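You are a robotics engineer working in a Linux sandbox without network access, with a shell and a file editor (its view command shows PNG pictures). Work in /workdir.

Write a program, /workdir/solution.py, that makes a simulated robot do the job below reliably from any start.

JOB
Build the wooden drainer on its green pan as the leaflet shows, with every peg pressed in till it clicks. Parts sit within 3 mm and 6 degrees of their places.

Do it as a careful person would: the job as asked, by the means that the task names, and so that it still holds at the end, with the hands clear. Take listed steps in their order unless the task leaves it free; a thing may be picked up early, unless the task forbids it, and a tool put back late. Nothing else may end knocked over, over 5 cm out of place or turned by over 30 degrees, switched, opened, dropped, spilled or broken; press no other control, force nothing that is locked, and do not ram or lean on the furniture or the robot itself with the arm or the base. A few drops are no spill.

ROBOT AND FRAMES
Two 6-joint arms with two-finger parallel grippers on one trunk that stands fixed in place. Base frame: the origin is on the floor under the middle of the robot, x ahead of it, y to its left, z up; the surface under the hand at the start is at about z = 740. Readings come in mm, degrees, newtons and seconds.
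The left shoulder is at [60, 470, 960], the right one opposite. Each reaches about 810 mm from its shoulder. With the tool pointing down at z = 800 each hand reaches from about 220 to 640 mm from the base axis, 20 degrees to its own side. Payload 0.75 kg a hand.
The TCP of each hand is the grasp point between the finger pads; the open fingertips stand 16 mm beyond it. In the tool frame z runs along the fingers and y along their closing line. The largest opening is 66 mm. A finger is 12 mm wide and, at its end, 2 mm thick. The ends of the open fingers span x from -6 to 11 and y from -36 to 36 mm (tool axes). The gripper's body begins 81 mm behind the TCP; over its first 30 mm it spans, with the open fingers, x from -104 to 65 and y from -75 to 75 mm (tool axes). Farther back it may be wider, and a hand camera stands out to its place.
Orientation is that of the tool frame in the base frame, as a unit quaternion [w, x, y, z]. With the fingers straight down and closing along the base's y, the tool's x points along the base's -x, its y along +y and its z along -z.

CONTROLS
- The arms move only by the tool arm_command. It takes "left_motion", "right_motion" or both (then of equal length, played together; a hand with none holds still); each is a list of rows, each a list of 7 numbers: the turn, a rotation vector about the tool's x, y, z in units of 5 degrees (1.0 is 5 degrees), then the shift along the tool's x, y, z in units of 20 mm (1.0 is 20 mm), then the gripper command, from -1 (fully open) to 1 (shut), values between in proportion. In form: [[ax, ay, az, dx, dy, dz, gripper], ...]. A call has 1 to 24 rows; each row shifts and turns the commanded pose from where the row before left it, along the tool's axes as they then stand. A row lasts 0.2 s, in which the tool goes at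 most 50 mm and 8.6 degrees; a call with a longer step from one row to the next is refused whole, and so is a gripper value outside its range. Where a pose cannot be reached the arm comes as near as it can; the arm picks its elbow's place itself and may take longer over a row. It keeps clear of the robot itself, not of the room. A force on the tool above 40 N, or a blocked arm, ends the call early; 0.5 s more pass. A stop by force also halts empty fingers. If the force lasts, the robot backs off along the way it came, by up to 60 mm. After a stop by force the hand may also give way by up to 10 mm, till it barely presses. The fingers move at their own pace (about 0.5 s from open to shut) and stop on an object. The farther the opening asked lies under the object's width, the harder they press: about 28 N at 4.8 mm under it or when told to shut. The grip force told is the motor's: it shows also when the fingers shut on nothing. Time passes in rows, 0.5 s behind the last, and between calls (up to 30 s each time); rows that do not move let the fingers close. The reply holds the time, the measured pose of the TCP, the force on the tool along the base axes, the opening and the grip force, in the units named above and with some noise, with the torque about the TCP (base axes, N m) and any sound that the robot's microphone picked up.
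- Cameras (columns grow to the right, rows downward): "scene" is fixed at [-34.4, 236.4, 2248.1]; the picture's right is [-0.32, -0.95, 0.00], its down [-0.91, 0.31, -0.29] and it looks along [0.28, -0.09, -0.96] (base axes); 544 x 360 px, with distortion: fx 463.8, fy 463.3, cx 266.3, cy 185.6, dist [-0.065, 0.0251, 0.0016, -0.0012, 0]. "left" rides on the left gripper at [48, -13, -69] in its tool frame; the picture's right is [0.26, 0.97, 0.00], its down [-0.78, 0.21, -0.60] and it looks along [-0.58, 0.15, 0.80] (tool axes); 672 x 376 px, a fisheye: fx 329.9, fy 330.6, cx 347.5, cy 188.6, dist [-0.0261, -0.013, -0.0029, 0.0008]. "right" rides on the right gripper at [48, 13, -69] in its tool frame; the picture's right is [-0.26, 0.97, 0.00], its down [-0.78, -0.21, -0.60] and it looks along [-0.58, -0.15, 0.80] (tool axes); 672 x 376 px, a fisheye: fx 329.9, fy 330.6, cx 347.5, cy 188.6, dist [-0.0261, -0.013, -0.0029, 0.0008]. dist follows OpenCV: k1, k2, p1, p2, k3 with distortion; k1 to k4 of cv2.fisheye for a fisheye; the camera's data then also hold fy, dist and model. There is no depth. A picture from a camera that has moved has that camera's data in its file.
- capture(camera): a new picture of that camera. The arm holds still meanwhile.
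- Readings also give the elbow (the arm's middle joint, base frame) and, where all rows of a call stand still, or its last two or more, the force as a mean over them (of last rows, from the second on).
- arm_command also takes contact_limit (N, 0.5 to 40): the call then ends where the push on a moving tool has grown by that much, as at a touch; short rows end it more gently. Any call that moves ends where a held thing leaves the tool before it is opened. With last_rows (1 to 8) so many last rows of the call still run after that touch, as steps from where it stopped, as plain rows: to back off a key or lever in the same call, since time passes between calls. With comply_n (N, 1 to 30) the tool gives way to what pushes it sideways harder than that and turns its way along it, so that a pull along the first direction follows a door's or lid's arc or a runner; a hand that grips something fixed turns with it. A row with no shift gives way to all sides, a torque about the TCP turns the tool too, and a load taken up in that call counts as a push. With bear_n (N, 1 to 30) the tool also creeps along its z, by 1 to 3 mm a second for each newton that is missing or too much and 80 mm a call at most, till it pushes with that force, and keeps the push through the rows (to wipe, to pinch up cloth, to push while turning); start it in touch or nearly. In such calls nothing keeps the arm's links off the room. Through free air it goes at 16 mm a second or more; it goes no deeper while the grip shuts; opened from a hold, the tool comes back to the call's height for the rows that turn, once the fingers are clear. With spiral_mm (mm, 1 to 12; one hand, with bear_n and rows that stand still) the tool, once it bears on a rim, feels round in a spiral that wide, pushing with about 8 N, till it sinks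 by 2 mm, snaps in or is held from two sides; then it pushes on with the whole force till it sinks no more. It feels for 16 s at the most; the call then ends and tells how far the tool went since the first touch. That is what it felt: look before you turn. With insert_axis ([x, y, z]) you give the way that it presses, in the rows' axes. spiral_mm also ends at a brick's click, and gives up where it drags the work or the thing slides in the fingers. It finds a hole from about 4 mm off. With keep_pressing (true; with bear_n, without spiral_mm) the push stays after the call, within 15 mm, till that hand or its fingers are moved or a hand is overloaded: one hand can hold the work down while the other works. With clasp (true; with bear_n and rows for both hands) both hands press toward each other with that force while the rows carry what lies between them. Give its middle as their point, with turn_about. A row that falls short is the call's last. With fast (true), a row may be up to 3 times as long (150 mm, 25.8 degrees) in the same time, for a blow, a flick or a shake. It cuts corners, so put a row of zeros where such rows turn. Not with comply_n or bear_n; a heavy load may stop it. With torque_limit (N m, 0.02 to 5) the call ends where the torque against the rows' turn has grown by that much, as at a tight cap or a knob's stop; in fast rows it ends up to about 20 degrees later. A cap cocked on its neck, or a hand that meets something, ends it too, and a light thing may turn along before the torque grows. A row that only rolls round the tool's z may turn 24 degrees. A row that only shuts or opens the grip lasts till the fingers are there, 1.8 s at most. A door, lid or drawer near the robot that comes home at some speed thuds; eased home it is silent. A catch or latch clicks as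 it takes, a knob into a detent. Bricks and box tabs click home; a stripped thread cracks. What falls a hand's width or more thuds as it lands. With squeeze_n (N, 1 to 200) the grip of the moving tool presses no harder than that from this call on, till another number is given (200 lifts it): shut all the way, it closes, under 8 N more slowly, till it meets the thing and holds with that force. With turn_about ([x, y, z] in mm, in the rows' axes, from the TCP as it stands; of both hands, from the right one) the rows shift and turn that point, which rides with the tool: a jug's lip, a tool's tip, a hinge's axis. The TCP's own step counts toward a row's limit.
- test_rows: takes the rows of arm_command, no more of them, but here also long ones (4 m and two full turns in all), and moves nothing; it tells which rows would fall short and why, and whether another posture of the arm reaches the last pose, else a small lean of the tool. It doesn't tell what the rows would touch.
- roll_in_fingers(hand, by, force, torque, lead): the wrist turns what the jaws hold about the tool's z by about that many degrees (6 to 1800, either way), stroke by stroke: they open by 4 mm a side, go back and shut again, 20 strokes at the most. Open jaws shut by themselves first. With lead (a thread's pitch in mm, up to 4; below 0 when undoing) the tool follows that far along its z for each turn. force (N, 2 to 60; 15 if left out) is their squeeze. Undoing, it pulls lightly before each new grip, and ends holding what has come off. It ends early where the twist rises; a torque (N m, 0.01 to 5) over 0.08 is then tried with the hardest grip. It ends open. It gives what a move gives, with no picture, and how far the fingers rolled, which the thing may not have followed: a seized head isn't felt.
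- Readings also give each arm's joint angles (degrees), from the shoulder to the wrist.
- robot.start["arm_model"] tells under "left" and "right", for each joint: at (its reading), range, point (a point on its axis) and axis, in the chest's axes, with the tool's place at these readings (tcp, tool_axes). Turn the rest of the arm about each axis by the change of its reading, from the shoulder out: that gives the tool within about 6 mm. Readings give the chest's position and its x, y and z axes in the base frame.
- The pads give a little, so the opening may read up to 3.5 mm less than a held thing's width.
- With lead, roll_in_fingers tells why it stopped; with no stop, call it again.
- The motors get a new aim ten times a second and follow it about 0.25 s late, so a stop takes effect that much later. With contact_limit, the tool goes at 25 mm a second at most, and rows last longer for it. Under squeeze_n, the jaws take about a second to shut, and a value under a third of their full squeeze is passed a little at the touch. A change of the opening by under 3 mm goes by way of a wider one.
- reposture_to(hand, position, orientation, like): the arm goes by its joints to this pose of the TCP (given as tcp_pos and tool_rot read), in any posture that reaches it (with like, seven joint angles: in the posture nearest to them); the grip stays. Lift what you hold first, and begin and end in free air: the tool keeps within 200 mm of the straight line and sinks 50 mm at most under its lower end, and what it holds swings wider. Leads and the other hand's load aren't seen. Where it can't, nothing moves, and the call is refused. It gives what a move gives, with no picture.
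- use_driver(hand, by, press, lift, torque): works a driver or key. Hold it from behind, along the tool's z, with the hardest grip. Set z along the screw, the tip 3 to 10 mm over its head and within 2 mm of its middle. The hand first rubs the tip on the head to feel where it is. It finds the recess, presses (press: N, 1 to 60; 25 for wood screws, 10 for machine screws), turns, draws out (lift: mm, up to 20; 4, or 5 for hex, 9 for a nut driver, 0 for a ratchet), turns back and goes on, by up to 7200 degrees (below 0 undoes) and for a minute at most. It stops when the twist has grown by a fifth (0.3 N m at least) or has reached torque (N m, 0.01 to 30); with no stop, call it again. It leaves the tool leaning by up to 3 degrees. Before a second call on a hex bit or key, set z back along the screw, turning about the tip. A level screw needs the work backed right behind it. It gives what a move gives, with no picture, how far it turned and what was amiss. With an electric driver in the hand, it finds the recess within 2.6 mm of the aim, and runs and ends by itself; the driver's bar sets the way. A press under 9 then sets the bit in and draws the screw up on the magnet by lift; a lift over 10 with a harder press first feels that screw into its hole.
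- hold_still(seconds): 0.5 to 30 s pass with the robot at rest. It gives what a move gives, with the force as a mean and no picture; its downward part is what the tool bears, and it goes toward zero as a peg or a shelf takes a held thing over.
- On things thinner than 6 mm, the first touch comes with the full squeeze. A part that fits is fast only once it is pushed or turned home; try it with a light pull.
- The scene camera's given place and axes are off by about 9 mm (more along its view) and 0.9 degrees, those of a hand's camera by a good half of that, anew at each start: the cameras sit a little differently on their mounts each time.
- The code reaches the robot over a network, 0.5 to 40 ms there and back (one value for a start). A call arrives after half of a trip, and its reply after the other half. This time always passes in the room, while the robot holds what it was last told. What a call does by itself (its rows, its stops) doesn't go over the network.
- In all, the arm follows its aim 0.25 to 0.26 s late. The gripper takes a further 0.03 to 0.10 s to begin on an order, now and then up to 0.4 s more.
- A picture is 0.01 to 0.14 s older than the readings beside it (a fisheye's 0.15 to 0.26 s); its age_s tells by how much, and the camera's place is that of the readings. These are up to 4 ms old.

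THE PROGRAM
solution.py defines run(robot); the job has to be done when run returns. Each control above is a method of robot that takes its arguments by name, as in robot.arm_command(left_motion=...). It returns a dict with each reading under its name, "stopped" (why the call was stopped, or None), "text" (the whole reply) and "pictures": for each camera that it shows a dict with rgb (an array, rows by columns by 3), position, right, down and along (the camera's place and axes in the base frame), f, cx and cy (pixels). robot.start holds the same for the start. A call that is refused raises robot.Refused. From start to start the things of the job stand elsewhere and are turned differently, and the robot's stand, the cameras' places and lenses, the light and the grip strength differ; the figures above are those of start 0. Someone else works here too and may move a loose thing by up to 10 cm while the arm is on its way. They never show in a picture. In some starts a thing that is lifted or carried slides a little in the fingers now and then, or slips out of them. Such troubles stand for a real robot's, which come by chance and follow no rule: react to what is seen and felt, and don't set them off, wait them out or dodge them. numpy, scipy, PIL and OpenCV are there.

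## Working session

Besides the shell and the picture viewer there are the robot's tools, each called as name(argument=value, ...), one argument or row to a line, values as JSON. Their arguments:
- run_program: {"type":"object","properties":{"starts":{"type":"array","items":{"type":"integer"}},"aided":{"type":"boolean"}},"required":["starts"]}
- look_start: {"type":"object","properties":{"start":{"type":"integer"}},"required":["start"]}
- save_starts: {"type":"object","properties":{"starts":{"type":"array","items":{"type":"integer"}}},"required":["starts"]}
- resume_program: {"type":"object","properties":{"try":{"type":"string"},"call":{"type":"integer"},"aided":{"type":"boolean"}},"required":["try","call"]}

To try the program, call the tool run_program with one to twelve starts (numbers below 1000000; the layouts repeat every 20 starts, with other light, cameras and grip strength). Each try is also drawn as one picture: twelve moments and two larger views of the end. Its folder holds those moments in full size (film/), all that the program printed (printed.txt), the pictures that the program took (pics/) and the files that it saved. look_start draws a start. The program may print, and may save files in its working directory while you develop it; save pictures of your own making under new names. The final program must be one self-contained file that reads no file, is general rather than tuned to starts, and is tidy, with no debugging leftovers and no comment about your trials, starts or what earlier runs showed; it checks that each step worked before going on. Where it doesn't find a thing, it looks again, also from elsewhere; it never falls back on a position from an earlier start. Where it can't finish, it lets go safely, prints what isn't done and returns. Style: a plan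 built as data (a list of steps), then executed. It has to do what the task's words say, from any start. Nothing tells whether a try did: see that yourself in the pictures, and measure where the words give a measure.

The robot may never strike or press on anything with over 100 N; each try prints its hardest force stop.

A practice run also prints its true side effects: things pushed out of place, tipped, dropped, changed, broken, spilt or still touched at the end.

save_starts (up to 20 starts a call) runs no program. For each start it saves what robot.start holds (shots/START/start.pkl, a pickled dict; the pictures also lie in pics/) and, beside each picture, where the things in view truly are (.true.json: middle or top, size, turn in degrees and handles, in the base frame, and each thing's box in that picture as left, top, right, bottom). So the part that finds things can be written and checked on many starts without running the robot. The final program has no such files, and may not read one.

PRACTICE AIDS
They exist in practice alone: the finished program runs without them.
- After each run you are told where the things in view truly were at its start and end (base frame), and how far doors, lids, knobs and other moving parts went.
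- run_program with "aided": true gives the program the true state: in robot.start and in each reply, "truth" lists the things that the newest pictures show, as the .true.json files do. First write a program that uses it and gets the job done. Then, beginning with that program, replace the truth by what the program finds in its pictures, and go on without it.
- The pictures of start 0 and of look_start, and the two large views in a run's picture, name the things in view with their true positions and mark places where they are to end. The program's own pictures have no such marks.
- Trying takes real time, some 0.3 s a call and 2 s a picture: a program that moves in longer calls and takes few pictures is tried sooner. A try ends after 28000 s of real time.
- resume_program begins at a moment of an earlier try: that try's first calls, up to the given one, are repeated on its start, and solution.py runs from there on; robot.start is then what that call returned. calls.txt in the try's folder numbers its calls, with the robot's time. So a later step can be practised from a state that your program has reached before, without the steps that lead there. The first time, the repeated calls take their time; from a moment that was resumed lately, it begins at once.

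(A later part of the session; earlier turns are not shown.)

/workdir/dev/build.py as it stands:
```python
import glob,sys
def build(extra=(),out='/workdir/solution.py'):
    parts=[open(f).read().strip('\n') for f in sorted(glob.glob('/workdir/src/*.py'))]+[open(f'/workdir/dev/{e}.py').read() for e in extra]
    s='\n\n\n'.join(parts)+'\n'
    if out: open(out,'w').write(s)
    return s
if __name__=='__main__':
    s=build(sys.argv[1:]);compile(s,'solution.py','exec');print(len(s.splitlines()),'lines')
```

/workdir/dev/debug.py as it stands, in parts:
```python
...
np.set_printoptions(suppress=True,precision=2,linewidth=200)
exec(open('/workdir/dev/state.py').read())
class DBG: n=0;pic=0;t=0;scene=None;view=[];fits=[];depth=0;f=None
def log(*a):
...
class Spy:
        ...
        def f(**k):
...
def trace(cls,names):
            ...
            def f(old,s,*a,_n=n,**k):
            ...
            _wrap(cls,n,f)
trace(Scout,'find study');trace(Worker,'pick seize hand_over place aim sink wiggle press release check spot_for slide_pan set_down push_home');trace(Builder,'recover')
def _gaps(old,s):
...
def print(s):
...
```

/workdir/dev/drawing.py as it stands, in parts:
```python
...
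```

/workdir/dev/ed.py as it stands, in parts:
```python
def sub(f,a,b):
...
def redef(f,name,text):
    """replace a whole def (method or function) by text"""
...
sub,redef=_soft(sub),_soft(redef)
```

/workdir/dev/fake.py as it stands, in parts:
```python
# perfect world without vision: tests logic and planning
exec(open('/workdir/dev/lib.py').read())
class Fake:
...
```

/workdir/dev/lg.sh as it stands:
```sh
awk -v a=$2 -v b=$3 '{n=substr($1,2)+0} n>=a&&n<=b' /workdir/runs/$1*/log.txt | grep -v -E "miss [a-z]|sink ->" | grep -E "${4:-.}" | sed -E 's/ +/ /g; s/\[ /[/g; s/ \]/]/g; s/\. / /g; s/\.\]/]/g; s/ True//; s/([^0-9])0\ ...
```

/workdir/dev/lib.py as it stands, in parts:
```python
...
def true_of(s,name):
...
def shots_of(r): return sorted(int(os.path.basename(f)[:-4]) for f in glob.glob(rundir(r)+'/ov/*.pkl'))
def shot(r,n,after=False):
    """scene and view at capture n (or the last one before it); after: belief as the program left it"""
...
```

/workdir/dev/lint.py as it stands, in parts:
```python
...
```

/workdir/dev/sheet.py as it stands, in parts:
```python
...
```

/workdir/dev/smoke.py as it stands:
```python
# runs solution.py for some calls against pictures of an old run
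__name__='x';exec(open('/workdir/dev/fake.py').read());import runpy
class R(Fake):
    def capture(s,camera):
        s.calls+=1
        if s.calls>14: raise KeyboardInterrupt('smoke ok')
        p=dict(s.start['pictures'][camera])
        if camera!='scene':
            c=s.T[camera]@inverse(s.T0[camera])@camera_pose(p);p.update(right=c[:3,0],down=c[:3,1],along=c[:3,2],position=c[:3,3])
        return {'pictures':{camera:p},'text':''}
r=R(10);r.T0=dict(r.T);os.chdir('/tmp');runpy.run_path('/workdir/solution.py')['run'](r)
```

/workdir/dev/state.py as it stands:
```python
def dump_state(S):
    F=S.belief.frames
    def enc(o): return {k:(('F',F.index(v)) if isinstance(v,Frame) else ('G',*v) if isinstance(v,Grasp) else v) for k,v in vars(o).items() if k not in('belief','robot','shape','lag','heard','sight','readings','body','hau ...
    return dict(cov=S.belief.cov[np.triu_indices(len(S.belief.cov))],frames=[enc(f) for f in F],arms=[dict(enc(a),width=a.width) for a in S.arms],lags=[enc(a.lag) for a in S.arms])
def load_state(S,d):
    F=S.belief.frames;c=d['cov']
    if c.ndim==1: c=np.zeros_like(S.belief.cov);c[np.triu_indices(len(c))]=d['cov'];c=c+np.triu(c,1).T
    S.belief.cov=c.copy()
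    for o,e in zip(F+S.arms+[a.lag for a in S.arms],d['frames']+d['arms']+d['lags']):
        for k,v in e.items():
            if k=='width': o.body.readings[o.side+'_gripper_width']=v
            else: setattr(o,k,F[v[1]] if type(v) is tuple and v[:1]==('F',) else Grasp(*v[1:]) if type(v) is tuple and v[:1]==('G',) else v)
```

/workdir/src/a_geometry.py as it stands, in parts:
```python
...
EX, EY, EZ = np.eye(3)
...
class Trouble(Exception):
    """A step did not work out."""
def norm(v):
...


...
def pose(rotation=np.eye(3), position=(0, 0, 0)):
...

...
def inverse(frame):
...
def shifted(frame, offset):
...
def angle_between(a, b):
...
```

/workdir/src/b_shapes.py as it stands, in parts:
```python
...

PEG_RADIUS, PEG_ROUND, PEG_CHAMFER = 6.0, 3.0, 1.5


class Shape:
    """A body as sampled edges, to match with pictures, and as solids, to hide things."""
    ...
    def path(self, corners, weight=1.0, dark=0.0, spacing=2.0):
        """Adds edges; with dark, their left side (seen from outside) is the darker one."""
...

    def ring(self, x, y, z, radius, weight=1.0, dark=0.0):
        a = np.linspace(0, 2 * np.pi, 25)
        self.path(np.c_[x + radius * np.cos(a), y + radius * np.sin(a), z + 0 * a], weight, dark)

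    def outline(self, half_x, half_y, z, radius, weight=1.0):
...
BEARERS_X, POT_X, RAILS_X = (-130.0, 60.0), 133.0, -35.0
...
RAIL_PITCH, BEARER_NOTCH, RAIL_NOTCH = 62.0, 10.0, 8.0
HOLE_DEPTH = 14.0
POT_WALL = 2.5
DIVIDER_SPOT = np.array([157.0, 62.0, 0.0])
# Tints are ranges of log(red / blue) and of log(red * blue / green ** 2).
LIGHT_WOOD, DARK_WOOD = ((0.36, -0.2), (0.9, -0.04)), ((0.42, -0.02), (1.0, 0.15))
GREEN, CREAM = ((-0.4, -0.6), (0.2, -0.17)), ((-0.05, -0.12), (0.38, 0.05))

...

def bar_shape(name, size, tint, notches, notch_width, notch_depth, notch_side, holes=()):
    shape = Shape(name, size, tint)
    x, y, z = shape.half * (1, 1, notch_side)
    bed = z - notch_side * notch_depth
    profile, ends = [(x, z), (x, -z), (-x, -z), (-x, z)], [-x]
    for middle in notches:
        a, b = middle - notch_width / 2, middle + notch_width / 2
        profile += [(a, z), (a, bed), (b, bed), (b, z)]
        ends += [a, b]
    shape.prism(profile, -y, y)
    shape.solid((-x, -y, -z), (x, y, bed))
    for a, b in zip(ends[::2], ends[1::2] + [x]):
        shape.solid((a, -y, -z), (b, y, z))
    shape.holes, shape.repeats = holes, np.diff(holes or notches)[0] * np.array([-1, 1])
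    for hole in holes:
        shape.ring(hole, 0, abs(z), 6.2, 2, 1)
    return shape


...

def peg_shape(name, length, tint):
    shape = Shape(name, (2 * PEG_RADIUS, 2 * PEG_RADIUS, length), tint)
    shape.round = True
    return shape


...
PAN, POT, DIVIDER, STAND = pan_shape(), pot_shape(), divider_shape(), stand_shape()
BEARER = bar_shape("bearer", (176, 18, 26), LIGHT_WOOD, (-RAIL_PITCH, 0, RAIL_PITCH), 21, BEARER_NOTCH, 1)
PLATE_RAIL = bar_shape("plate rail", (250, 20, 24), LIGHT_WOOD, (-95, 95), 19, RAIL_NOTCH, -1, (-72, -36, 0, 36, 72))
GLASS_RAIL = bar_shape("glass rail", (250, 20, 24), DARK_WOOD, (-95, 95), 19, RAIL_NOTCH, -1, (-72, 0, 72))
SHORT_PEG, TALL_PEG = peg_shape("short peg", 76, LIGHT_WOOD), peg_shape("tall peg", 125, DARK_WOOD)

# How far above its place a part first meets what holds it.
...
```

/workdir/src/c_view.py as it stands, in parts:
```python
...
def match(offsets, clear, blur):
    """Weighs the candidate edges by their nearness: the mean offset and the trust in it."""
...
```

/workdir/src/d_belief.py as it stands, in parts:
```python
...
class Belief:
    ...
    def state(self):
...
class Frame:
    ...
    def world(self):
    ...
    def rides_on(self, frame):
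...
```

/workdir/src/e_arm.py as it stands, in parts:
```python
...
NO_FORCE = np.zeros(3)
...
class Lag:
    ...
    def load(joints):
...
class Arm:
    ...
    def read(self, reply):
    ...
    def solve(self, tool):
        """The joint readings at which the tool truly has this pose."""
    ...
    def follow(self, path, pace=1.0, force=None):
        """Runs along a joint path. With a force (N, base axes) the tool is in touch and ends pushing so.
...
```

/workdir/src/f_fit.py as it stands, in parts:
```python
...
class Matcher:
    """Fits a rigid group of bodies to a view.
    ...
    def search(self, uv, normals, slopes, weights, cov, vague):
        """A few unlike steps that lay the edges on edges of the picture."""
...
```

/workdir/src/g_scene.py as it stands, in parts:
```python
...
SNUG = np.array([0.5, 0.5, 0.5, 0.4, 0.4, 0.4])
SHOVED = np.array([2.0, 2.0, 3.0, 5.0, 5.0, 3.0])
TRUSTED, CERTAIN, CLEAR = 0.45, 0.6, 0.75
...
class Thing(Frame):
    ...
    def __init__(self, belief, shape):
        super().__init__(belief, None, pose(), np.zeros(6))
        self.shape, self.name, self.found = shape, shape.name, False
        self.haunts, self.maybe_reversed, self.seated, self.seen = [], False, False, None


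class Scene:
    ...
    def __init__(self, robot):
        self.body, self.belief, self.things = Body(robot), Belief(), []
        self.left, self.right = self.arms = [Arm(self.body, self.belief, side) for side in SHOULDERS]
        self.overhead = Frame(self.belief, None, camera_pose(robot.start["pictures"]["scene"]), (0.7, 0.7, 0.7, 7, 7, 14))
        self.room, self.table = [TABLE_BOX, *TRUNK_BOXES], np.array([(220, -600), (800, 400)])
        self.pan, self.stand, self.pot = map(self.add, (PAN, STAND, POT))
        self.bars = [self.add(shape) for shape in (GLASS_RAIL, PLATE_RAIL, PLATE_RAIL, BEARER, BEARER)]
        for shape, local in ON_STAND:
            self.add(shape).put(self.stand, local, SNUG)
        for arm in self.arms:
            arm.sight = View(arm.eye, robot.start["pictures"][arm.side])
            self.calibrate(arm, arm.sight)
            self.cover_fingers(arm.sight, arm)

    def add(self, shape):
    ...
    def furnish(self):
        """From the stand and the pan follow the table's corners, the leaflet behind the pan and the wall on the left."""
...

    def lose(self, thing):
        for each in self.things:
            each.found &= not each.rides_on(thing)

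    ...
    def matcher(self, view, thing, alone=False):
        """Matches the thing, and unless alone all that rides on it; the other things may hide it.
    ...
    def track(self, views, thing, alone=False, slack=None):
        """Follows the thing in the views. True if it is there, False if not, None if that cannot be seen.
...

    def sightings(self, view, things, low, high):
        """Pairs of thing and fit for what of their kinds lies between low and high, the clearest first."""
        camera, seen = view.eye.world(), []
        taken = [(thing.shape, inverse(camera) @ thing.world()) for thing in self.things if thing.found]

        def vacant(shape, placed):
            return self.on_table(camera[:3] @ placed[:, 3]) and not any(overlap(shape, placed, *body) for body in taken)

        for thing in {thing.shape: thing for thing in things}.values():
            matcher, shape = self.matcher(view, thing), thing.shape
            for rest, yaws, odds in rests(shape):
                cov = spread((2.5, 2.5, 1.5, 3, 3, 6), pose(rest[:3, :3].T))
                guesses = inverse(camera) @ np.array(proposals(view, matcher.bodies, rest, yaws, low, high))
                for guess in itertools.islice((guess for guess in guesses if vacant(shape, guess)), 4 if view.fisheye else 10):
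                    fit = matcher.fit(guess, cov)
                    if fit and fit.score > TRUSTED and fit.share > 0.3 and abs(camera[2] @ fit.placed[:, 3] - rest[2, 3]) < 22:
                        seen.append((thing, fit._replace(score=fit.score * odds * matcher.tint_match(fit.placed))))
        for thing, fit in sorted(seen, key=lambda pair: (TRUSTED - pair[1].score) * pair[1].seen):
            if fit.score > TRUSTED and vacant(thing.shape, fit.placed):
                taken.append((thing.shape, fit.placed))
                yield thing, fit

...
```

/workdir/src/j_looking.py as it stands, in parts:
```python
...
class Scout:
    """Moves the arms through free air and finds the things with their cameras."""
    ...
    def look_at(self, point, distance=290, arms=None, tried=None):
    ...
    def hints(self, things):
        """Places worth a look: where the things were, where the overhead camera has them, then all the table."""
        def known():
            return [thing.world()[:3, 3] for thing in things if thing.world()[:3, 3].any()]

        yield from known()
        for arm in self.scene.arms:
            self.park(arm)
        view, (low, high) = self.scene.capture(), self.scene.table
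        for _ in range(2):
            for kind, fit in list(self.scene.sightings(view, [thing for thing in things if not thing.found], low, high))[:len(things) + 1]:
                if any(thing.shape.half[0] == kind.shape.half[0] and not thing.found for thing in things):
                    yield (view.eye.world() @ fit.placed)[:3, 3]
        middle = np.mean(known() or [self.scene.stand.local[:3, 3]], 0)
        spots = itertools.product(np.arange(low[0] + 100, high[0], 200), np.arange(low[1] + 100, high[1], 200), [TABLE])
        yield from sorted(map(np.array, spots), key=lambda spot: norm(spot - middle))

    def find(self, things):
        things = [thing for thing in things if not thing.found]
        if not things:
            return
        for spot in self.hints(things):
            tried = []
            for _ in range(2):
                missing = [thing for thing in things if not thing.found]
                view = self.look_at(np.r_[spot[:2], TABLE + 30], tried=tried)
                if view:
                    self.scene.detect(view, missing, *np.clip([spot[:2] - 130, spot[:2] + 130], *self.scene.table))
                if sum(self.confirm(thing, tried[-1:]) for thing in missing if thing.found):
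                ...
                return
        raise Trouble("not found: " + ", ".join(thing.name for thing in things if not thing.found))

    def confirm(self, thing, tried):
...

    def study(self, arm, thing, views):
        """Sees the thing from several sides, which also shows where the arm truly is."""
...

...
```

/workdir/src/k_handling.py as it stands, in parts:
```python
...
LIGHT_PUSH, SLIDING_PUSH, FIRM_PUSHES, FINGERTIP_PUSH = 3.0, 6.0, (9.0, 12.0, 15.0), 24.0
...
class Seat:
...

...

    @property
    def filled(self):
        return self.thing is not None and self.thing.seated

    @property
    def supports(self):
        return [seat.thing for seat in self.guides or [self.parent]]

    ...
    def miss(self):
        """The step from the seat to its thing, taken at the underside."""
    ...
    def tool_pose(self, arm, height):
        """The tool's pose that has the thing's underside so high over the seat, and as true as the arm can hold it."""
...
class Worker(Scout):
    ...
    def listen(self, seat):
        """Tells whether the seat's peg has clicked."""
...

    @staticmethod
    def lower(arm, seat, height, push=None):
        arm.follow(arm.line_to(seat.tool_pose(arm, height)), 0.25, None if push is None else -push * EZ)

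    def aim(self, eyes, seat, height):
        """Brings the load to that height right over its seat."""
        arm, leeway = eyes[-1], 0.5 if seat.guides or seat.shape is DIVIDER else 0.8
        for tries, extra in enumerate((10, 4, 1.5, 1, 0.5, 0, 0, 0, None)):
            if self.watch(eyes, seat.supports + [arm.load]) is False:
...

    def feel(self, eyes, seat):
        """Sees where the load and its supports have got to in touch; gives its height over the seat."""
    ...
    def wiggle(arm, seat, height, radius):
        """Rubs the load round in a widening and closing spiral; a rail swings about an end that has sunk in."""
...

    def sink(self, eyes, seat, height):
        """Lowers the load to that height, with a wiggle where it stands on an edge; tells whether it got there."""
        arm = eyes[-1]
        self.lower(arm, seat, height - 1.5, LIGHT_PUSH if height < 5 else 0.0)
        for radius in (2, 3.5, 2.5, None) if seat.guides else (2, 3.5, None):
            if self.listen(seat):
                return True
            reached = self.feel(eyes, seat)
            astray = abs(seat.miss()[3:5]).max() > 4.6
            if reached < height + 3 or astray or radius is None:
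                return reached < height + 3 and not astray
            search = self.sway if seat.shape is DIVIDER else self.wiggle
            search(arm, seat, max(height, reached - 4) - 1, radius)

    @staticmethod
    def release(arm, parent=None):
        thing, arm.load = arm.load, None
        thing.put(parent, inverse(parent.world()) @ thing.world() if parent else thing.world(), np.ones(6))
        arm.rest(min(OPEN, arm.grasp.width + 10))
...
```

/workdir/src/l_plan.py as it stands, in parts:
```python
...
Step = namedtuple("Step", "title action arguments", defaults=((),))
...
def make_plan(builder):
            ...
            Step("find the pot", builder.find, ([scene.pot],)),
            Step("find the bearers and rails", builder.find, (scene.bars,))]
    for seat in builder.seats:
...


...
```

View /workdir/view/a.png

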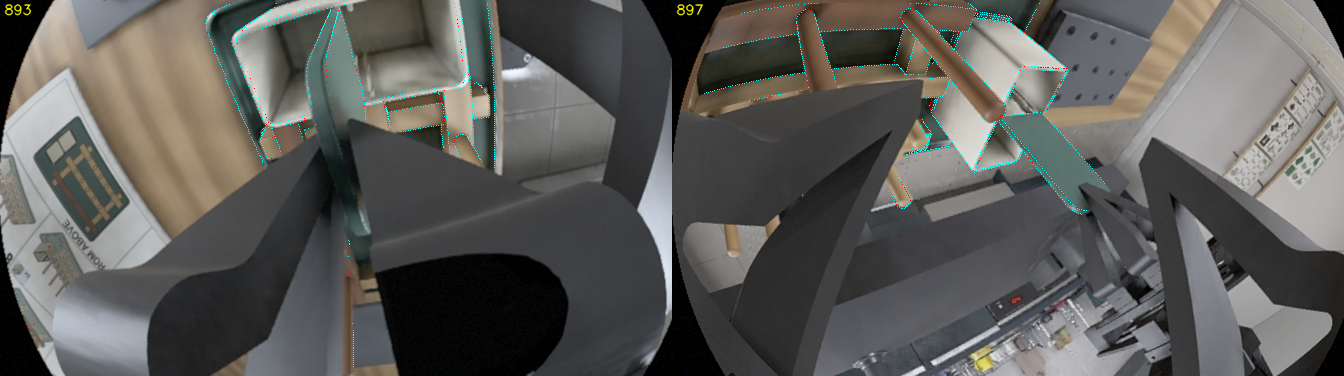

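```bash
cd /workdir; sh dev/lg.sh 029_start115 362 372 'mov|trk|width|seize|hand_over|TROU' | cut -c1-120 | tail -9; cat > dev/pegsc.py <<'E'
import re,glob,collections,numpy as np
D=collections.defaultdict(list)
for d in sorted(glob.glob('/workdir/runs/0[23][13469]_start*/log.txt')):
    step=None;st=0
    for l in open(d):
        if 'STEP' in l: step=l.split('STEP')[1].strip()
        if '] pick' in l and 'peg' in l: st=1;n=0
        if 'width' in l: st=0
        m=re.search(r'trk \w+ \w+ peg (\w+) sc(\d*)',l)
        if st and m: n+=1;D[step].append((int(m.group(2) or 0),n,d.split('/')[-2],l.split()[0]))
for k,v in D.items():
    w=[x for x in v if x[0] or x[1]==1];print(k.ljust(13),np.percentile([x[0] for x in w],[0,5,50]).round(),*[f'{a}@{b}:{c[:3]}_{c[9:]}{d}' for a,b,c,d in sorted(w)[:2]])
E
python dev/pegsc.py; cat dev/x_resume.py
```

```text
[365] mov r [373 -21 936] err [-4 3.2 -10] 1.2deg q [58 20 96 -14 26 5]
[366] trk R tall peg sc76 [-.1 -0 0 .1 -.1 -.4]
[367] mov r [391 -7 920] err [-1.8 1.1 -.3] .3deg
[368] trk R tall peg sc68 JUMP 79 [-1.3 -1.5 -0 -.8 -.1 -15.2]
[369] mov r [409 16 909] err [-1.8 .2 .4] .1deg
[370] trk R tall peg sc43 JUMP 74 [-.4 -.6 0 -.5 -.3 7.7]
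[371] mov r [409 11 899] err [.3 .7 -4.8] .9deg
[372] width 7.4 25.5
[372] TROUBLE the tall peg is not gripped
peg 1 glass   [66. 72. 81.] 66@2:024_93[243] 68@3:026_105[413]
peg 2 glass   [69. 75. 82.] 69@3:026_110[367] 72@2:026_103[344]
peg 3 glass   [66. 74. 83.] 66@3:024_95[394] 69@3:023_84[533]
peg 1 middle  [66. 73. 83.] 66@3:021_69[441] 68@3:024_89[457]
peg 2 middle  [58. 74. 85.] 58@3:024_88[538] 70@3:023_79[478]
peg 3 middle  [68. 78. 85.] 68@2:023_70[490] 68@3:024_89[519]
peg 4 middle  [74. 77. 84.] 74@1:024_90[515] 74@3:023_79[584]
peg 5 middle  [59. 76. 83.] 59@3:024_88[711] 66@3:023_84[752]
peg 1 front   [ 0. 76. 83.] 0@1:021_65[871] 67@3:021_78[902]
peg 2 front   [58. 79. 85.] 58@3:024_90[629] 67@3:023_79[743]
peg 3 front   [70. 77. 85.] 70@1:024_89[720] 71@3:021_73[936]
peg 4 front   [63. 76. 84.] 63@3:023_79[858] 72@3:024_93[1036]
peg 5 front   [56. 72. 84.] 56@3:021_68[1050] 56@3:024_93[1072]
# resume_program helper: /workdir/dev/resume.txt = "RUN CALL first step title" (CALL must be a capture with an ov file)
def experiment(robot):
    r,n,title=open('/workdir/dev/resume.txt').read().strip().split(' ',2);DBG.n=int(n)
    now=robot.start;robot.start=pickle.load(open(f"/workdir/shots/{int(r.split('start')[1])%20}/start.pkl",'rb'))
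    B=Builder(robot);S=B.scene;S.body.readings.update(now)
    d=pickle.load(open(f'/workdir/runs/{r}/ov/{n}.pkl','rb'));d=dict(d[-1],arms=d[0]['arms']);load_state(S,d);S.furnish()
    plan=make_plan(B);k=[i for i,s in enumerate(plan) if title in s.title][0]
    for s in plan[:k]:
        if s.title.startswith('fit'):
            seat=s.arguments[0];seat.thing=min((t for t in S.things if t.shape is seat.shape),key=lambda t:norm((t.world()-seat.pose())[:3,3]));seat.thing.seated=True;seat.clicked=seat.shape.round
    import glob;k0=min(int(os.path.basename(f)[:-4]) for f in glob.glob(f'/workdir/runs/{r}/ov/*.pkl') if int(os.path.basename(f)[:-4])>26)
    B.pan_place=B.planner.near_wall()[:3,3]+pickle.load(open(f'/workdir/runs/{r}/ov/{k0}.pkl','rb'))[-1]['frames'][S.belief.frames.index(S.pan)]['local'][:3,3]-S.pan.local[:3,3]
    for s in plan[k:]:
        if not B.carry_out(s): builtins.print('Not done',s.title);break
    B.clear_hands()
```

```bash
cd /workdir && grep -H -B3 "TROUBLE the .* peg is not where" runs/02*/log.txt | grep -v "^--" | sed 's/runs\///; s/\/log.txt//' | cut -c1-120 | head -24; python - <<'E'
import re,glob,collections,numpy as np
# taker's first look in peg handovers
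N=collections.Counter()
for d in sorted(glob.glob('/workdir/runs/02[13469]_start*/log.txt')):
    st=0
    for l in open(d):
        if '] hand_over' in l: st=1
        if st==1 and '] seize' in l: st=2
        m=re.search(r'trk \w+ (.*) (True|False|None) sc',l)
        if st==2 and m: N[m.group(1),m.group(2)]+=1;st=0
print(dict(N))
E
```

```text
021_start62-[411] seize left tall peg   26.0 t=523
021_start62-[412]    mov l [470. 133. 931.] err [ 1.   1.2 -5.1] 0.4deg q [-17.  34.  86. -75.  73.  28.]
021_start62-[413]    trk L tall peg False sc29 [-0. -0. -0.  0.  0. -0.]
021_start62:[413] TROUBLE the tall peg is not where it was
021_start65-[870]    mov l [ 418. -125.  896.] err [ 1.5 -2.9 15.1] 1.0deg q [-58.  54.  43.  -2.  50.   9.]
021_start65-[871]    trk L peg stand True sc82 [-0.  0.  0.  0.  0. -0.]
021_start65-[871]    trk L short peg None sc [0. 0. 0. 0. 0. 0.]
021_start65:[871] TROUBLE the short peg is not where it was
021_start68-[553]    trk L short peg True sc76 [-0.  -0.6 -0.   0.5  0.  -0.6]
021_start68-[554]    mov l [374. 102. 993.] err [ 0.4  0.4 -1.9] 0.3deg
021_start68-[555]    trk L short peg False sc26 [ 0. -0. -0.  0.  0.  0.]
021_start68:[555] TROUBLE the short peg is not where it was
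022_start13-[874]    trk R short peg True sc45 [-2.4 -9.   0.   9.1 -2.5  1.3]
022_start13-[875]    mov r [393. -79. 771.] err [ 1.8 -0.3 -0.2] 0.2deg q [51. 42. 85. -9. 50. 51.]
022_start13-[876]    trk R short peg False sc44 [0. 0. 0. 0. 0. 0.]
022_start13:[876] TROUBLE the short peg is not where it was
024_start88-[719]    trk L short peg True sc71 [ 0.5 -2.6 -0.1  2.9  0.7 -3.3]
024_start88-[720]    mov l [ 368.  -62. 1035.] err [ 0.6  0.9 -0.7] 0.3deg
024_start88-[721]    trk L short peg False sc44 [-0.  0. -0.  0. -0.  0.]
024_start88:[721] TROUBLE the short peg is not where it was
{('tall peg', 'True'): 216, ('short peg', 'True'): 374, ('tall peg', 'False'): 1, ('pot', 'True'): 2, ('divider', 'True'): 4, ('plate rail', 'True'): 2, ('bearer', 'True'): 9, ('glass rail', 'True'): 2}
```

```bash
cd /workdir && export OMP_NUM_THREADS=1 OPENBLAS_NUM_THREADS=1 && python - <<'E'
exec(open('dev/ed.py').read())
sub('b','''    def ring(self, x, y, z, radius, weight=1.0, dark=0.0):
        a = np.linspace(0, 2 * np.pi, 25)
        self.path(np.c_[x + radius * np.cos(a), y + radius * np.sin(a), z + 0 * a], weight, dark)
''','''    def drill(self, holes):
        """Adds the dark mouths of peg holes at these places along the top."""
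        a, self.holes = np.linspace(0, 2 * np.pi, 25), holes
        for x in holes:
            self.path(np.c_[x + HOLE_RADIUS * np.cos(a), HOLE_RADIUS * np.sin(a), self.half[2] + 0 * a], 2, 1)
        return self
''')
sub('b','PEG_RADIUS, PEG_ROUND, PEG_CHAMFER = 6.0, 3.0, 1.5\n','PEG_RADIUS, PEG_ROUND, PEG_CHAMFER = 6.0, 3.0, 1.5\nHOLE_RADIUS, HOLE_DEPTH = 6.2, 14.0\n')
sub('b','HOLE_DEPTH = 14.0\nPOT_WALL','POT_WALL')
sub('b','''LIGHT_WOOD, DARK_WOOD = ((0.36, -0.2), (0.9, -0.04)), ((0.42, -0.02), (1.0, 0.15))
GREEN, CREAM = ((-0.4, -0.6), (0.2, -0.17)), ((-0.05, -0.12), (0.38, 0.05))''','''WOOD = (0.36, -0.2), (1.0, 0.15)
GREEN = (-0.4, -0.6), (0.2, -0.17)
CREAM = (-0.05, -0.12), (0.38, 0.05)''')
sub('b','''def bar_shape(name, size, tint, notches, notch_width, notch_depth, notch_side, holes=()):
    shape = Shape(name, size, tint)''','''def bar_shape(name, size, notches, notch_width, notch_depth, notch_side, holes=()):
    shape = Shape(name, size, WOOD)''')
sub('b','''    shape.holes, shape.repeats = holes, np.diff(holes or notches)[0] * np.array([-1, 1])
    for hole in holes:
        shape.ring(hole, 0, abs(z), 6.2, 2, 1)
    return shape
''','''    shape.repeats = np.diff(holes or notches)[0] * np.array([-1, 1])
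    return shape.drill(holes)


def rail_shape(name, holes):
    return bar_shape(name, (250, 20, 24), (-95, 95), 19, RAIL_NOTCH, -1, holes)
''')
sub('b','''def peg_shape(name, length, tint):
    shape = Shape(name, (2 * PEG_RADIUS, 2 * PEG_RADIUS, length), tint)''','''def peg_shape(name, length):
    shape = Shape(name, (2 * PEG_RADIUS, 2 * PEG_RADIUS, length), WOOD)''')
sub('b','''BEARER = bar_shape("bearer", (176, 18, 26), LIGHT_WOOD, (-RAIL_PITCH, 0, RAIL_PITCH), 21, BEARER_NOTCH, 1)
PLATE_RAIL = bar_shape("plate rail", (250, 20, 24), LIGHT_WOOD, (-95, 95), 19, RAIL_NOTCH, -1, (-72, -36, 0, 36, 72))
GLASS_RAIL = bar_shape("glass rail", (250, 20, 24), DARK_WOOD, (-95, 95), 19, RAIL_NOTCH, -1, (-72, 0, 72))
SHORT_PEG, TALL_PEG = peg_shape("short peg", 76, LIGHT_WOOD), peg_shape("tall peg", 125, DARK_WOOD)
''','''BEARER = bar_shape("bearer", (176, 18, 26), (-RAIL_PITCH, 0, RAIL_PITCH), 21, BEARER_NOTCH, 1)
PLATE_RAIL, GLASS_RAIL = rail_shape("plate rail", (-72, -36, 0, 36, 72)), rail_shape("glass rail", (-72, 0, 72))
SHORT_PEG, TALL_PEG = peg_shape("short peg", 76), peg_shape("tall peg", 125)

# What all rails have in common, and what only a plate rail has.
ANY_RAIL = rail_shape("rail", GLASS_RAIL.holes)
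EXTRA_HOLES = Shape("holes", 2 * ANY_RAIL.half).drill(np.setdiff1d(PLATE_RAIL.holes, ANY_RAIL.holes))
''')
sub('g','''        self.shape, self.name, self.found = shape, shape.name, False
        self.haunts, self.maybe_reversed, self.seated, self.seen = [], False, False, None
''','''        self.shape, self.found = shape, False
        self.haunts, self.maybe_reversed, self.seated, self.seen = [], False, False, None

    @property
    def name(self):
        return self.shape.name
''')
sub('g','''        self.bars = [self.add(shape) for shape in (GLASS_RAIL, PLATE_RAIL, PLATE_RAIL, BEARER, BEARER)]
''','''        self.rails = [self.add(ANY_RAIL) for _ in range(3)]
        self.bearers = [self.add(BEARER) for _ in BEARERS_X]
''')
sub('g','''    def sightings(self, view''','''    def extra_holes(self, view, rail):
        """How clearly the view shows the holes that only a plate rail has; None if their places are out of sight."""
        placed = inverse(view.eye.world()) @ rail.world()
        if angle_between(inverse(placed)[:3, 3], EZ) > 65:
            return None
        fit = Matcher(view, [(EXTRA_HOLES, pose())], self.matcher(view, rail).blockers).fit(placed, np.diag((SNUG / 2) ** 2))
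        return fit.score if fit and fit.share > 0.7 else None

    def sightings(self, view''')
sub('j','if any(thing.shape.half[0] == kind.shape.half[0] and not thing.found for thing in things):','if any(thing.shape is kind.shape and not thing.found for thing in things):')
sub('j','''    def find(self, things):
''','''    def find(self, things):
        """Finds the things. Unless all turn up none counts as found, since one may have been taken for another."""
''')
sub('j','''        raise Trouble("not found: " + ", ".join(thing.name for thing in things if not thing.found))
''','''        names = ", ".join(thing.name for thing in things if not thing.found)
        self.scene.lose(*things)
        raise Trouble(f"not found: {names}")
''')
sub('g','''    def lose(self, thing):
        for each in self.things:
            each.found &= not each.rides_on(thing)''','''    def lose(self, *things):
        for each in self.things:
            each.found &= not any(map(each.rides_on, things))''')
sub('j','''    def study(self, arm''','''    def plate_likeness(self, rail):
        """From 0 for a glass rail to 1 for a plate rail; a half if its holes show from no side."""
        tried = []
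        for _ in range(4):
            view = self.look_at(rail.world()[:3, 3], 250, tried=tried)
            if view and self.scene.track([view], rail, slack=SHOVED):
                likeness = self.scene.extra_holes(view, rail)
                if likeness is not None:
                    return likeness
        return 0.5

    def sort_rails(self):
        """Tells the glass rail from the plate rails by the holes that it lacks."""
        rails = self.scene.rails
        self.find(rails)
        likenesses = [self.plate_likeness(rail) for rail in rails]
        least, second = sorted(likenesses)[:2]
        if second - least < 0.15:
            self.scene.lose(*rails)
            raise Trouble("the rails all look alike")
        for rail, likeness in zip(rails, likenesses):
            rail.shape = GLASS_RAIL if likeness == least else PLATE_RAIL

    def study(self, arm''')
sub('l','''            Step("find the bearers and rails", builder.find, (scene.bars,))]''','''            Step("find the bearers and rails", builder.find, (scene.rails + scene.bearers,)),
            Step("tell the rails apart", builder.sort_rails)]''')
redef('k','sway','''    @staticmethod
    def sway(arm, seat, height, radius, lead):
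        """Lifts the divider off, moves it by the lead and lets it slowly down again while it swings across its slot."""
        along = np.linspace(0, 1, 65)
        across = radius * np.sin(16 * np.pi * along) * np.minimum(1, 4 - 4 * along)
        offsets = (lead + np.outer(across, EY) + np.outer(8 - 8 * along, EZ)) @ seat.pose()[:3, :3].T
        arm.follow(arm.solve(shifted(seat.tool_pose(arm, height), offsets)), radius / 80, NO_FORCE)
''')
redef('k','sink','''    def sink(self, eyes, seat, height):
        """Lowers the load to that height, with a wiggle where it stands on an edge; tells whether it got there."""
        arm, lead = eyes[-1], np.zeros(3)
        self.lower(arm, seat, height - 1.5, LIGHT_PUSH if height < 5 else 0.0)
        for radius in (2, 3.5, 2.5, None) if seat.narrow else (2, 3.5, None):
            if self.listen(seat):
                return True
            reached = self.feel(eyes, seat)
            astray = abs(seat.miss()[3:5]).max() > 4.6
            if reached < height + 3 or astray or radius is None:
                return reached < height + 3 and not astray
            deeper = max(height, reached - 4) - 1
            if seat.shape is DIVIDER:
                lead -= seat.miss()[3:] * (0.6, 0.6, 0)
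                self.sway(arm, seat, deeper, radius, lead)
            else:
                self.wiggle(arm, seat, deeper, radius)
''')
sub('k','''    @property
    def supports(self):''','''    @property
    def narrow(self):
        return bool(self.guides) or self.shape is DIVIDER

    @property
    def supports(self):''')
sub('k','0.5 if seat.guides or seat.shape is DIVIDER else 0.8','0.5 if seat.narrow else 0.8')
s=open('dev/state.py').read()
s=s.replace("frames=[enc(f) for f in F]","frames=[dict(enc(f),**({'name':f.name} if isinstance(f,Thing) else {})) for f in F]")
s=s.replace("            else: setattr(o,k,","            elif k=='name': o.shape={x.name:x for x in (PLATE_RAIL,GLASS_RAIL,ANY_RAIL)}.get(v,o.shape)\n            else: setattr(o,k,")
open('dev/state.py','w').write(s)
s=open('dev/debug.py').read().replace("trace(Scout,'find study')","trace(Scout,'find study plate_likeness')");open('dev/debug.py','w').write(s)
E
grep -n "bars\|\.ring(\|_WOOD" src/* dev/fake.py dev/drawing.py dev/debug.py | cut -c1-200; cat dev/fake.py | cut -c1-220 | tail -32
```

```text
src/j_looking.py:19:        """Takes the arm out of the way, after the other one if that bars it."""
Scout.find=_find;Scout.study=lambda *a:0
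_sl=Worker.slide_pan
def _slide(W,d): OUT.append(f'slide{d:.0f} ');return _sl(W,d)
Worker.slide_pan=_slide
_sz=Worker.seize
def _seize(W,arm,thing,grasp,*a): W.scene.body.robot.hold[arm.side]=grasp.width;OUT.append(arm.side[0]);return _sz(W,arm,thing,grasp,*a)
Worker.seize=_seize
_rl=Worker.release
def _rel(W,arm,*a): OUT.append(f'{angle_between(arm.tool.world()[:3,2],-EZ):.0f} ');W.scene.body.robot.hold[arm.side]=0;return _rl(arm,*a)
Worker.release=_rel
OUT=[]
_vt=Planner.vantage
def _van(P,*a,**k): r=_vt(P,*a,**k);OUT.append(f'({r[0]:.0f})'*int(r[0]>4.5));return r
Planner.vantage=_van
def _tr(s,*a): OUT.append(f'<{a[0]}>' if f'<{a[0]}>' not in OUT else '!');Exception.__init__(s,*a)
Trouble.__init__=_tr
def log(*a): pass
def dump_state(S): return 0
class DBG: n=0
def job(n):
    import traceback,io,contextlib
    OUT.clear();r=Fake(n);t0=time.process_time();os.chdir('/tmp');b=io.StringIO()
    try:
        with contextlib.redirect_stdout(b): (globals().get('experiment') or run)(r)
    except Trouble: pass
    except Exception: OUT.append(traceback.format_exc(-1)[-300:])
    return f'{n} cpu{time.process_time()-t0:.0f} t{r.t:.0f} c{r.calls} room{r.minroom:.0f} '+''.join(OUT)[:900]
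if __name__=='__main__':
    from multiprocessing import Pool
    A=sys.argv[1:]
    if A and not A[0].isdigit(): exec(open(f'/workdir/dev/{A.pop(0)}.py').read())
    print('\n'.join(Pool(2).map(job,list(map(int,A)) or range(20),1)))
```

```bash
cd /workdir && export OMP_NUM_THREADS=1 OPENBLAS_NUM_THREADS=1 && grep -n -A9 "^def _find" dev/fake.py | cut -c1-260; cat > dev/rails2.py <<'E'
exec(open('/workdir/dev/lib.py').read())
import re
from multiprocessing import Pool
def job(d):
    out=[];det=[]
    r=d[5:];L=open(d+'/log.txt').read().split('\n');st=int(r.split('start')[1])
    k=[k for k,l in enumerate(L) if 'STEP' in l];a=[i for i in k if 'find the bearers' in L[i]][0];b=k[k.index(a)+1]
    num=lambda l:int(re.match(r'\[(\d+)',l).group(1))
    TR={'rail':true_of(st,'glass rail')+true_of(st,'plate rail'),'bearer':true_of(st,'bearer')}
    for n in [n for n in shots_of(r) if num(L[a])<n<=min(num(L[b]),num(L[a])+40)]:
        S,v=shot(r,n,True)
        if not v.fisheye: continue
        S.furnish()
        for t in S.rails: t.shape=ANY_RAIL
        for t in S.rails:
            if t.found and S.track([v],t,slack=SHOVED):
                e=S.extra_holes(v,t)
                if e is not None: out.append((norm(true_of(st,'glass rail')[0][0]-t.world()[:3,3])<25,e))
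        S.lose(*S.rails,*S.bearers)
        for t,f in S.sightings(v,S.rails+S.bearers,np.array([300,100]),np.array([720,760])):
            if f.score>CERTAIN and f.share>.7:
                W=v.eye.world()@f.placed;det.append((min(norm(x[0]-W[:3,3]) for x in TR[t.name]),t.name,r,n,round(f.score,2),W[:3,3].round(),round(angle_between(W[:3,2],EZ))))
    return out,det
R=Pool(2).map(job,sorted(glob.glob('runs/02[13469]_start*')),1)
A=np.array(sum((r[0] for r in R),[]));D=sum((r[1] for r in R),[])
for g in (0,1): print(g,(A[:,0]==g).sum(),np.percentile(A[A[:,0]==g,1],[0,1,5,50,95,99,100]))
print(len(D),'sightings')
for x in [x for x in D if x[0]>24][:20]: print(*x)
print('tilted',[(x[1],x[2][9:],x[6]) for x in D if x[6]>20 and int(x[2][9:])%20 not in(1,17)])
E
time python dev/rails2.py
```

```text
30:def _find(W,things):
31-    if not W.scene.stand.found: _survey(W)
32-Scout.find=_find;Scout.study=lambda *a:0
33-_sl=Worker.slide_pan
34-def _slide(W,d): OUT.append(f'slide{d:.0f} ');return _sl(W,d)
35-Worker.slide_pan=_slide
36-_sz=Worker.seize
37-def _seize(W,arm,thing,grasp,*a): W.scene.body.robot.hold[arm.side]=grasp.width;OUT.append(arm.side[0]);return _sz(W,arm,thing,grasp,*a)
38-Worker.seize=_seize
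39-_rl=Worker.release
0 297 [0.7  0.76 0.81 0.86 0.87 0.87 0.87]
1 150 [0.03 0.03 0.04 0.06 0.12 0.22 0.36]
835 sightings
41.73841324569414 rail 023_start70 37 0.63 [444. 357. 754.] 1
85.84338485585302 bearer 029_start109 62 0.61 [649. 214. 759.] 7
tilted []
real	7m30.257s
user	14m29.847s
sys	0m1.995s
```

```bash
cd /workdir && export OMP_NUM_THREADS=1 OPENBLAS_NUM_THREADS=1; grep -n -A7 "^def _survey" dev/fake.py | cut -c1-220; grep "\] place\|\] spot_for" runs/029_start109/log.txt | grep divider | head -3; ls runs/029_start109/ov | sort -n | awk -F. '$1>815 && $1<842' | tr '\n' ' '; grep -H "\] place .*divider" runs/026_start{96,98,99,105}/log.txt
```

```text
24:def _survey(W):
25-    S=W.scene
26-    for n in('pan','peg stand','pot','bearer','plate rail','glass rail'):
27-        for t,(c,y,tl) in zip([t for t in S.things if t.name==n],true_of(S.body.robot.n,n)): t.local=pose(rz(y)@rx(90*(tl>45)),c)
28-    for t in S.things: t.found=True
29-    for a in S.arms: W.park(a)
30-def _find(W,things):
31-    if not W.scene.stand.found: _survey(W)
[827] place right divider  t=1121
[828] spot_for right divider  t=1125
[865] spot_for right divider  t=1162
816.pkl 819.pkl 821.pkl 823.pkl 827.pkl 830.pkl 831.pkl 833.pkl 834.pkl 836.pkl 837.pkl 839.pkl 840.pkl runs/026_start96/log.txt:[1207] place right divider  t=1752
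runs/026_start98/log.txt:[1076] place right divider  t=1539
runs/026_start99/log.txt:[945] place right divider  t=1432
runs/026_start105/log.txt:[1299] place right divider  t=1916
```

```bash
cd /workdir && export OMP_NUM_THREADS=1 OPENBLAS_NUM_THREADS=1 && python - <<'E'
import re,glob,os
s=open('dev/fake.py').read()
s=s.replace("    S=W.scene\n    for n in('pan'","    S=W.scene\n    for t,x in zip(S.rails,(GLASS_RAIL,PLATE_RAIL,PLATE_RAIL)): t.shape=x\n    for n in('pan'")
s=s.replace("Scout.find=_find;","Scout.plate_likeness=lambda s,r:float(r.shape is PLATE_RAIL);Scout.find=_find;");open('dev/fake.py','w').write(s)
s=open('dev/x_resume.py').read()
s=s.replace("r,n,title=open('/workdir/dev/resume.txt').read().strip().split(' ',2);","pos=[np.array(p['position']) for p in robot.start['pictures'].values()]\n    r,n,title=min((l.strip().split(' ',2) for l in open('/workdir/dev/resume.txt')),key=lambda x:min(norm(p-pickle.load(open(f'/workdir/runs/{x[0]}/ov/{x[1]}.pkl','rb'))[2]['position']) for p in pos));")
s=s.replace("for s in plan[k:]:","for s in plan[k:k+1]:")
open('dev/x_resume.py','w').write(s)
o=''
for r in '029_start109 026_start99 026_start105 026_start98'.split():
    n=int(re.search(r'\[(\d+)\] STEP divider',open(f'runs/{r}/log.txt').read()).group(1));n=max(k for k in(int(os.path.basename(f)[:-4]) for f in glob.glob(f'runs/{r}/ov/*.pkl')) if k<=n);o+=f'{r} {n} fit the divider\n'
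open('dev/resume.txt','w').write(o);print(o)
E
python dev/fake.py 1 8 | cut -c1-200; python dev/build.py; python dev/lint.py; python dev/smoke.py 2>&1 | tail -1; python dev/build.py debug x_resume
```

```text
029_start109 816 fit the divider
026_start99 934 fit the divider
026_start105 1288 fit the divider
026_start98 1065 fit the divider

1 cpu37 t847 c663 room2 slide-40 l0 l32 l0 l8 lr8 rlrl5 r35 r20 rlrl0 r30 r20 r15 r10 r30 r20 r10 r5 r0 r0 r0 slide35 
8 cpu38 t1324 c981 room5 l0 l8 l0 l16 l0 rlrl10 rlrl15 rlrl25 l30 rlrl5 rlrl0 rlrl5 rlrl10 l35 rlrl0 rlrl0 rlrl0 r30 r24 r32 
2349 lines
unused []
attrs? {'arm'}
KeyboardInterrupt: smoke ok
2461 lines
```

resume_program(
  try="029_start109",
  call=816,
)

```text
start 109: the program ran to its end; ended at 1183 s after 63 calls; force stops 0; side effects: none; picture: runs/030_start109/film.png
truly, at the start (base frame, mm): green drainer pan middle [510.0, 20.0, 747.0], turned -90.0 degrees; notched bearer middle [592.0, 278.0, 761.0], turned -80.0 degrees; notched bearer middle [379.0, 240.0, 761.0], turned -104.0 degrees; plate rail middle [650.0, 553.0, 752.0], turned 173.0 degrees; plate rail middle [539.0, 328.0, 760.0], turned 0.0 degrees; glass rail middle [490.0, 400.0, 760.0], turned 0.0 degrees; cream cutlery pot middle [507.0, -456.0, 788.0], turned 163.0 degrees; green pot divider middle [575.0, -248.0, 798.0], turned -90.0 degrees; short drainer peg middle [370.0, -218.0, 786.0], turned -90.0 degrees; short drainer peg middle [370.0, -264.0, 786.0], turned -90.0 degrees; short drainer peg middle [370.0, -310.0, 786.0], turned -90.0 degrees; short drainer peg middle [370.0, -356.0, 786.0], turned -90.0 degrees; short drainer peg middle [370.0, -402.0, 786.0], turned -90.0 degrees; short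 drainer peg middle [418.0, -218.0, 786.0], turned -90.0 degrees; short drainer peg middle [418.0, -264.0, 786.0], turned -90.0 degrees; short drainer peg middle [418.0, -310.0, 786.0], turned -90.0 degrees
truly, at the end (base frame, mm): green drainer pan middle [404.0, 13.0, 747.0], turned -90.0 degrees; notched bearer middle [404.0, -47.0, 758.0], turned -90.0 degrees; notched bearer middle [405.0, 143.0, 758.0], turned -90.0 degrees; plate rail middle [342.0, 48.0, 765.0], turned 90.0 degrees; plate rail middle [405.0, 48.0, 765.0], turned -90.0 degrees; glass rail middle [467.0, 48.0, 765.0], turned -90.0 degrees; cream cutlery pot middle [404.0, -118.0, 787.0], turned 90.0 degrees; green pot divider middle [404.0, -118.0, 799.0], turned -90.0 degrees; short drainer peg middle [405.0, 120.0, 801.0], turned 29.0 degrees; short drainer peg middle [405.0, 84.0, 801.0], turned -30.0 degrees; short drainer peg middle [405.0, 48.0, 801.0], turned -61.0 degrees; short drainer peg middle [405.0, 12.0, 801.0], turned -44.0 degrees; short drainer peg middle [404.0, -24.0, 801.0], turned -44.0 degrees; short drainer peg middle [343.0, 120.0, 801.0], turned -43.0 degrees; short drainer peg middle [343.0, 85.0, 801.0], turned -48.0 degrees; short drainer peg middle [342.0, 48.0, 801.0], turned -28.0 degrees
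calls 879 sim 1183s real 111s cpu 11s
```

resume_program(
  try="026_start99",
  call=934,
)

```text
start 99: the program ran to its end; ended at 1501 s after 64 calls; force stops 0; side effects: none; picture: runs/031_start99/film.png
truly, at the start (base frame, mm): green drainer pan middle [452.0, 115.0, 747.0], turned -95.0 degrees; notched bearer middle [532.0, 419.0, 761.0], turned -84.0 degrees; notched bearer middle [388.0, 342.0, 761.0], turned 100.0 degrees; plate rail middle [557.0, 672.0, 752.0], turned 126.0 degrees; plate rail middle [494.0, 453.0, 760.0], turned 8.0 degrees; glass rail middle [414.0, 501.0, 760.0], turned 7.0 degrees; cream cutlery pot middle [600.0, -307.0, 789.0], turned 42.0 degrees; green pot divider middle [525.0, -148.0, 798.0], turned -90.0 degrees; short drainer peg middle [320.0, -118.0, 786.0], turned -90.0 degrees; short drainer peg middle [320.0, -164.0, 786.0], turned -90.0 degrees; short drainer peg middle [320.0, -210.0, 786.0], turned -90.0 degrees; short drainer peg middle [320.0, -256.0, 786.0], turned -90.0 degrees; short drainer peg middle [320.0, -302.0, 786.0], turned -90.0 degrees; short drainer peg middle [368.0, -118.0, 786.0], turned -90.0 degrees; short drainer peg middle [368.0, -164.0, 786.0], turned -90.0 degrees; short drainer peg middle [368.0, -210.0, 786.0], turned -90.0 degrees
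truly, at the end (base frame, mm): green drainer pan middle [452.0, 115.0, 747.0], turned -95.0 degrees; notched bearer middle [447.0, 55.0, 758.0], turned -95.0 degrees; notched bearer middle [463.0, 245.0, 758.0], turned 85.0 degrees; plate rail middle [393.0, 155.0, 765.0], turned 85.0 degrees; plate rail middle [455.0, 150.0, 765.0], turned -95.0 degrees; glass rail middle [517.0, 145.0, 765.0], turned -95.0 degrees; cream cutlery pot middle [440.0, -17.0, 787.0], turned 85.0 degrees; green pot divider middle [441.0, -17.0, 799.0], turned -94.0 degrees; short drainer peg middle [461.0, 222.0, 801.0], turned -66.0 degrees; short drainer peg middle [458.0, 186.0, 801.0], turned -95.0 degrees; short drainer peg middle [455.0, 150.0, 801.0], turned -18.0 degrees; short drainer peg middle [452.0, 114.0, 801.0], turned -142.0 degrees; short drainer peg middle [448.0, 78.0, 801.0], turned 23.0 degrees; short drainer peg middle [399.0, 227.0, 801.0], turned -97.0 degrees; short drainer peg middle [396.0, 191.0, 801.0], turned -171.0 degrees; short drainer peg middle [393.0, 155.0, 801.0], turned -82.0 degrees
calls 998 sim 1501s real 255s cpu 15s
```

resume_program(
  try="026_start105",
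  call=1288,
)

```text
start 105: the program ran to its end; ended at 1971 s after 61 calls; force stops 0; side effects: none; picture: runs/032_start105/film.png
truly, at the start (base frame, mm): green drainer pan middle [509.0, 118.0, 747.0], turned -83.0 degrees; notched bearer middle [547.0, 407.0, 761.0], turned 87.0 degrees; notched bearer middle [509.0, 361.0, 761.0], turned -86.0 degrees; plate rail middle [495.0, 560.0, 760.0], turned 4.0 degrees; plate rail middle [340.0, 228.0, 752.0], turned -83.0 degrees; glass rail middle [429.0, 460.0, 760.0], turned 12.0 degrees; cream cutlery pot middle [564.0, -329.0, 790.0], turned 28.0 degrees; green pot divider middle [575.0, -148.0, 798.0], turned -90.0 degrees; short drainer peg middle [370.0, -118.0, 786.0], turned -90.0 degrees; short drainer peg middle [370.0, -164.0, 786.0], turned -90.0 degrees; short drainer peg middle [370.0, -210.0, 786.0], turned -90.0 degrees; short drainer peg middle [370.0, -256.0, 786.0], turned -90.0 degrees; short drainer peg middle [370.0, -302.0, 786.0], turned -90.0 degrees; short drainer peg middle [418.0, -118.0, 786.0], turned -90.0 degrees; short drainer peg middle [418.0, -164.0, 786.0], turned -90.0 degrees; short drainer peg middle [418.0, -210.0, 786.0], turned -90.0 degrees
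truly, at the end (base frame, mm): green drainer pan middle [510.0, 117.0, 747.0], turned -83.0 degrees; notched bearer middle [517.0, 57.0, 758.0], turned 97.0 degrees; notched bearer middle [494.0, 246.0, 758.0], turned -83.0 degrees; plate rail middle [444.0, 144.0, 765.0], turned -83.0 degrees; plate rail middle [506.0, 151.0, 765.0], turned -83.0 degrees; glass rail middle [567.0, 159.0, 765.0], turned -83.0 degrees; cream cutlery pot middle [527.0, -13.0, 787.0], turned -83.0 degrees; green pot divider middle [527.0, -13.0, 799.0], turned -83.0 degrees; short drainer peg middle [496.0, 223.0, 801.0], turned -54.0 degrees; short drainer peg middle [501.0, 187.0, 801.0], turned 35.0 degrees; short drainer peg middle [506.0, 151.0, 801.0], turned 127.0 degrees; short drainer peg middle [510.0, 116.0, 801.0], turned 142.0 degrees; short drainer peg middle [515.0, 80.0, 801.0], turned -95.0 degrees; short drainer peg middle [435.0, 215.0, 801.0], turned -39.0 degrees; short drainer peg middle [439.0, 180.0, 801.0], turned 82.0 degrees; short drainer peg middle [444.0, 144.0, 801.0], turned 67.0 degrees
calls 1349 sim 1971s real 90s cpu 13s
```

resume_program(
  try="026_start98",
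  call=1065,
)

```text
start 98: the program ran to its end; ended at 1777 s after 157 calls; force stops 0; side effects: none; picture: runs/033_start98/film.png
truly, at the start (base frame, mm): green drainer pan middle [471.0, 114.0, 747.0], turned -89.0 degrees; notched bearer middle [298.0, 290.0, 758.0], turned 8.0 degrees; notched bearer middle [435.0, 346.0, 761.0], turned -93.0 degrees; plate rail middle [501.0, 671.0, 752.0], turned -150.0 degrees; plate rail middle [441.0, 445.0, 760.0], turned -3.0 degrees; glass rail middle [407.0, 495.0, 760.0], turned 175.0 degrees; cream cutlery pot middle [352.0, -408.0, 782.0], turned 81.0 degrees; green pot divider middle [525.0, -148.0, 798.0], turned -90.0 degrees; short drainer peg middle [320.0, -118.0, 786.0], turned -90.0 degrees; short drainer peg middle [320.0, -164.0, 786.0], turned -90.0 degrees; short drainer peg middle [320.0, -210.0, 786.0], turned -90.0 degrees; short drainer peg middle [320.0, -256.0, 786.0], turned -90.0 degrees; short drainer peg middle [320.0, -302.0, 786.0], turned -90.0 degrees; short drainer peg middle [368.0, -118.0, 786.0], turned -90.0 degrees; short drainer peg middle [368.0, -164.0, 786.0], turned -90.0 degrees; short drainer peg middle [368.0, -210.0, 786.0], turned -90.0 degrees
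truly, at the end (base frame, mm): green drainer pan middle [471.0, 114.0, 747.0], turned -89.0 degrees; notched bearer middle [467.0, 243.0, 758.0], turned 91.0 degrees; notched bearer middle [472.0, 53.0, 758.0], turned -89.0 degrees; plate rail middle [407.0, 147.0, 765.0], turned 91.0 degrees; plate rail middle [469.0, 149.0, 765.0], turned -89.0 degrees; glass rail middle [532.0, 150.0, 765.0], turned 91.0 degrees; cream cutlery pot middle [473.0, -19.0, 787.0], turned -89.0 degrees; green pot divider middle [473.0, -19.0, 799.0], turned -89.0 degrees; short drainer peg middle [468.0, 221.0, 801.0], turned -63.0 degrees; short drainer peg middle [469.0, 185.0, 801.0], turned -88.0 degrees; short drainer peg middle [469.0, 149.0, 801.0], turned -28.0 degrees; short drainer peg middle [470.0, 113.0, 801.0], turned -55.0 degrees; short drainer peg middle [471.0, 77.0, 801.0], turned -166.0 degrees; short drainer peg middle [406.0, 219.0, 801.0], turned -105.0 degrees; short drainer peg middle [407.0, 183.0, 801.0], turned -148.0 degrees; short drainer peg middle [407.0, 147.0, 801.0], turned 117.0 degrees
calls 1222 sim 1777s real 266s cpu 23s
```

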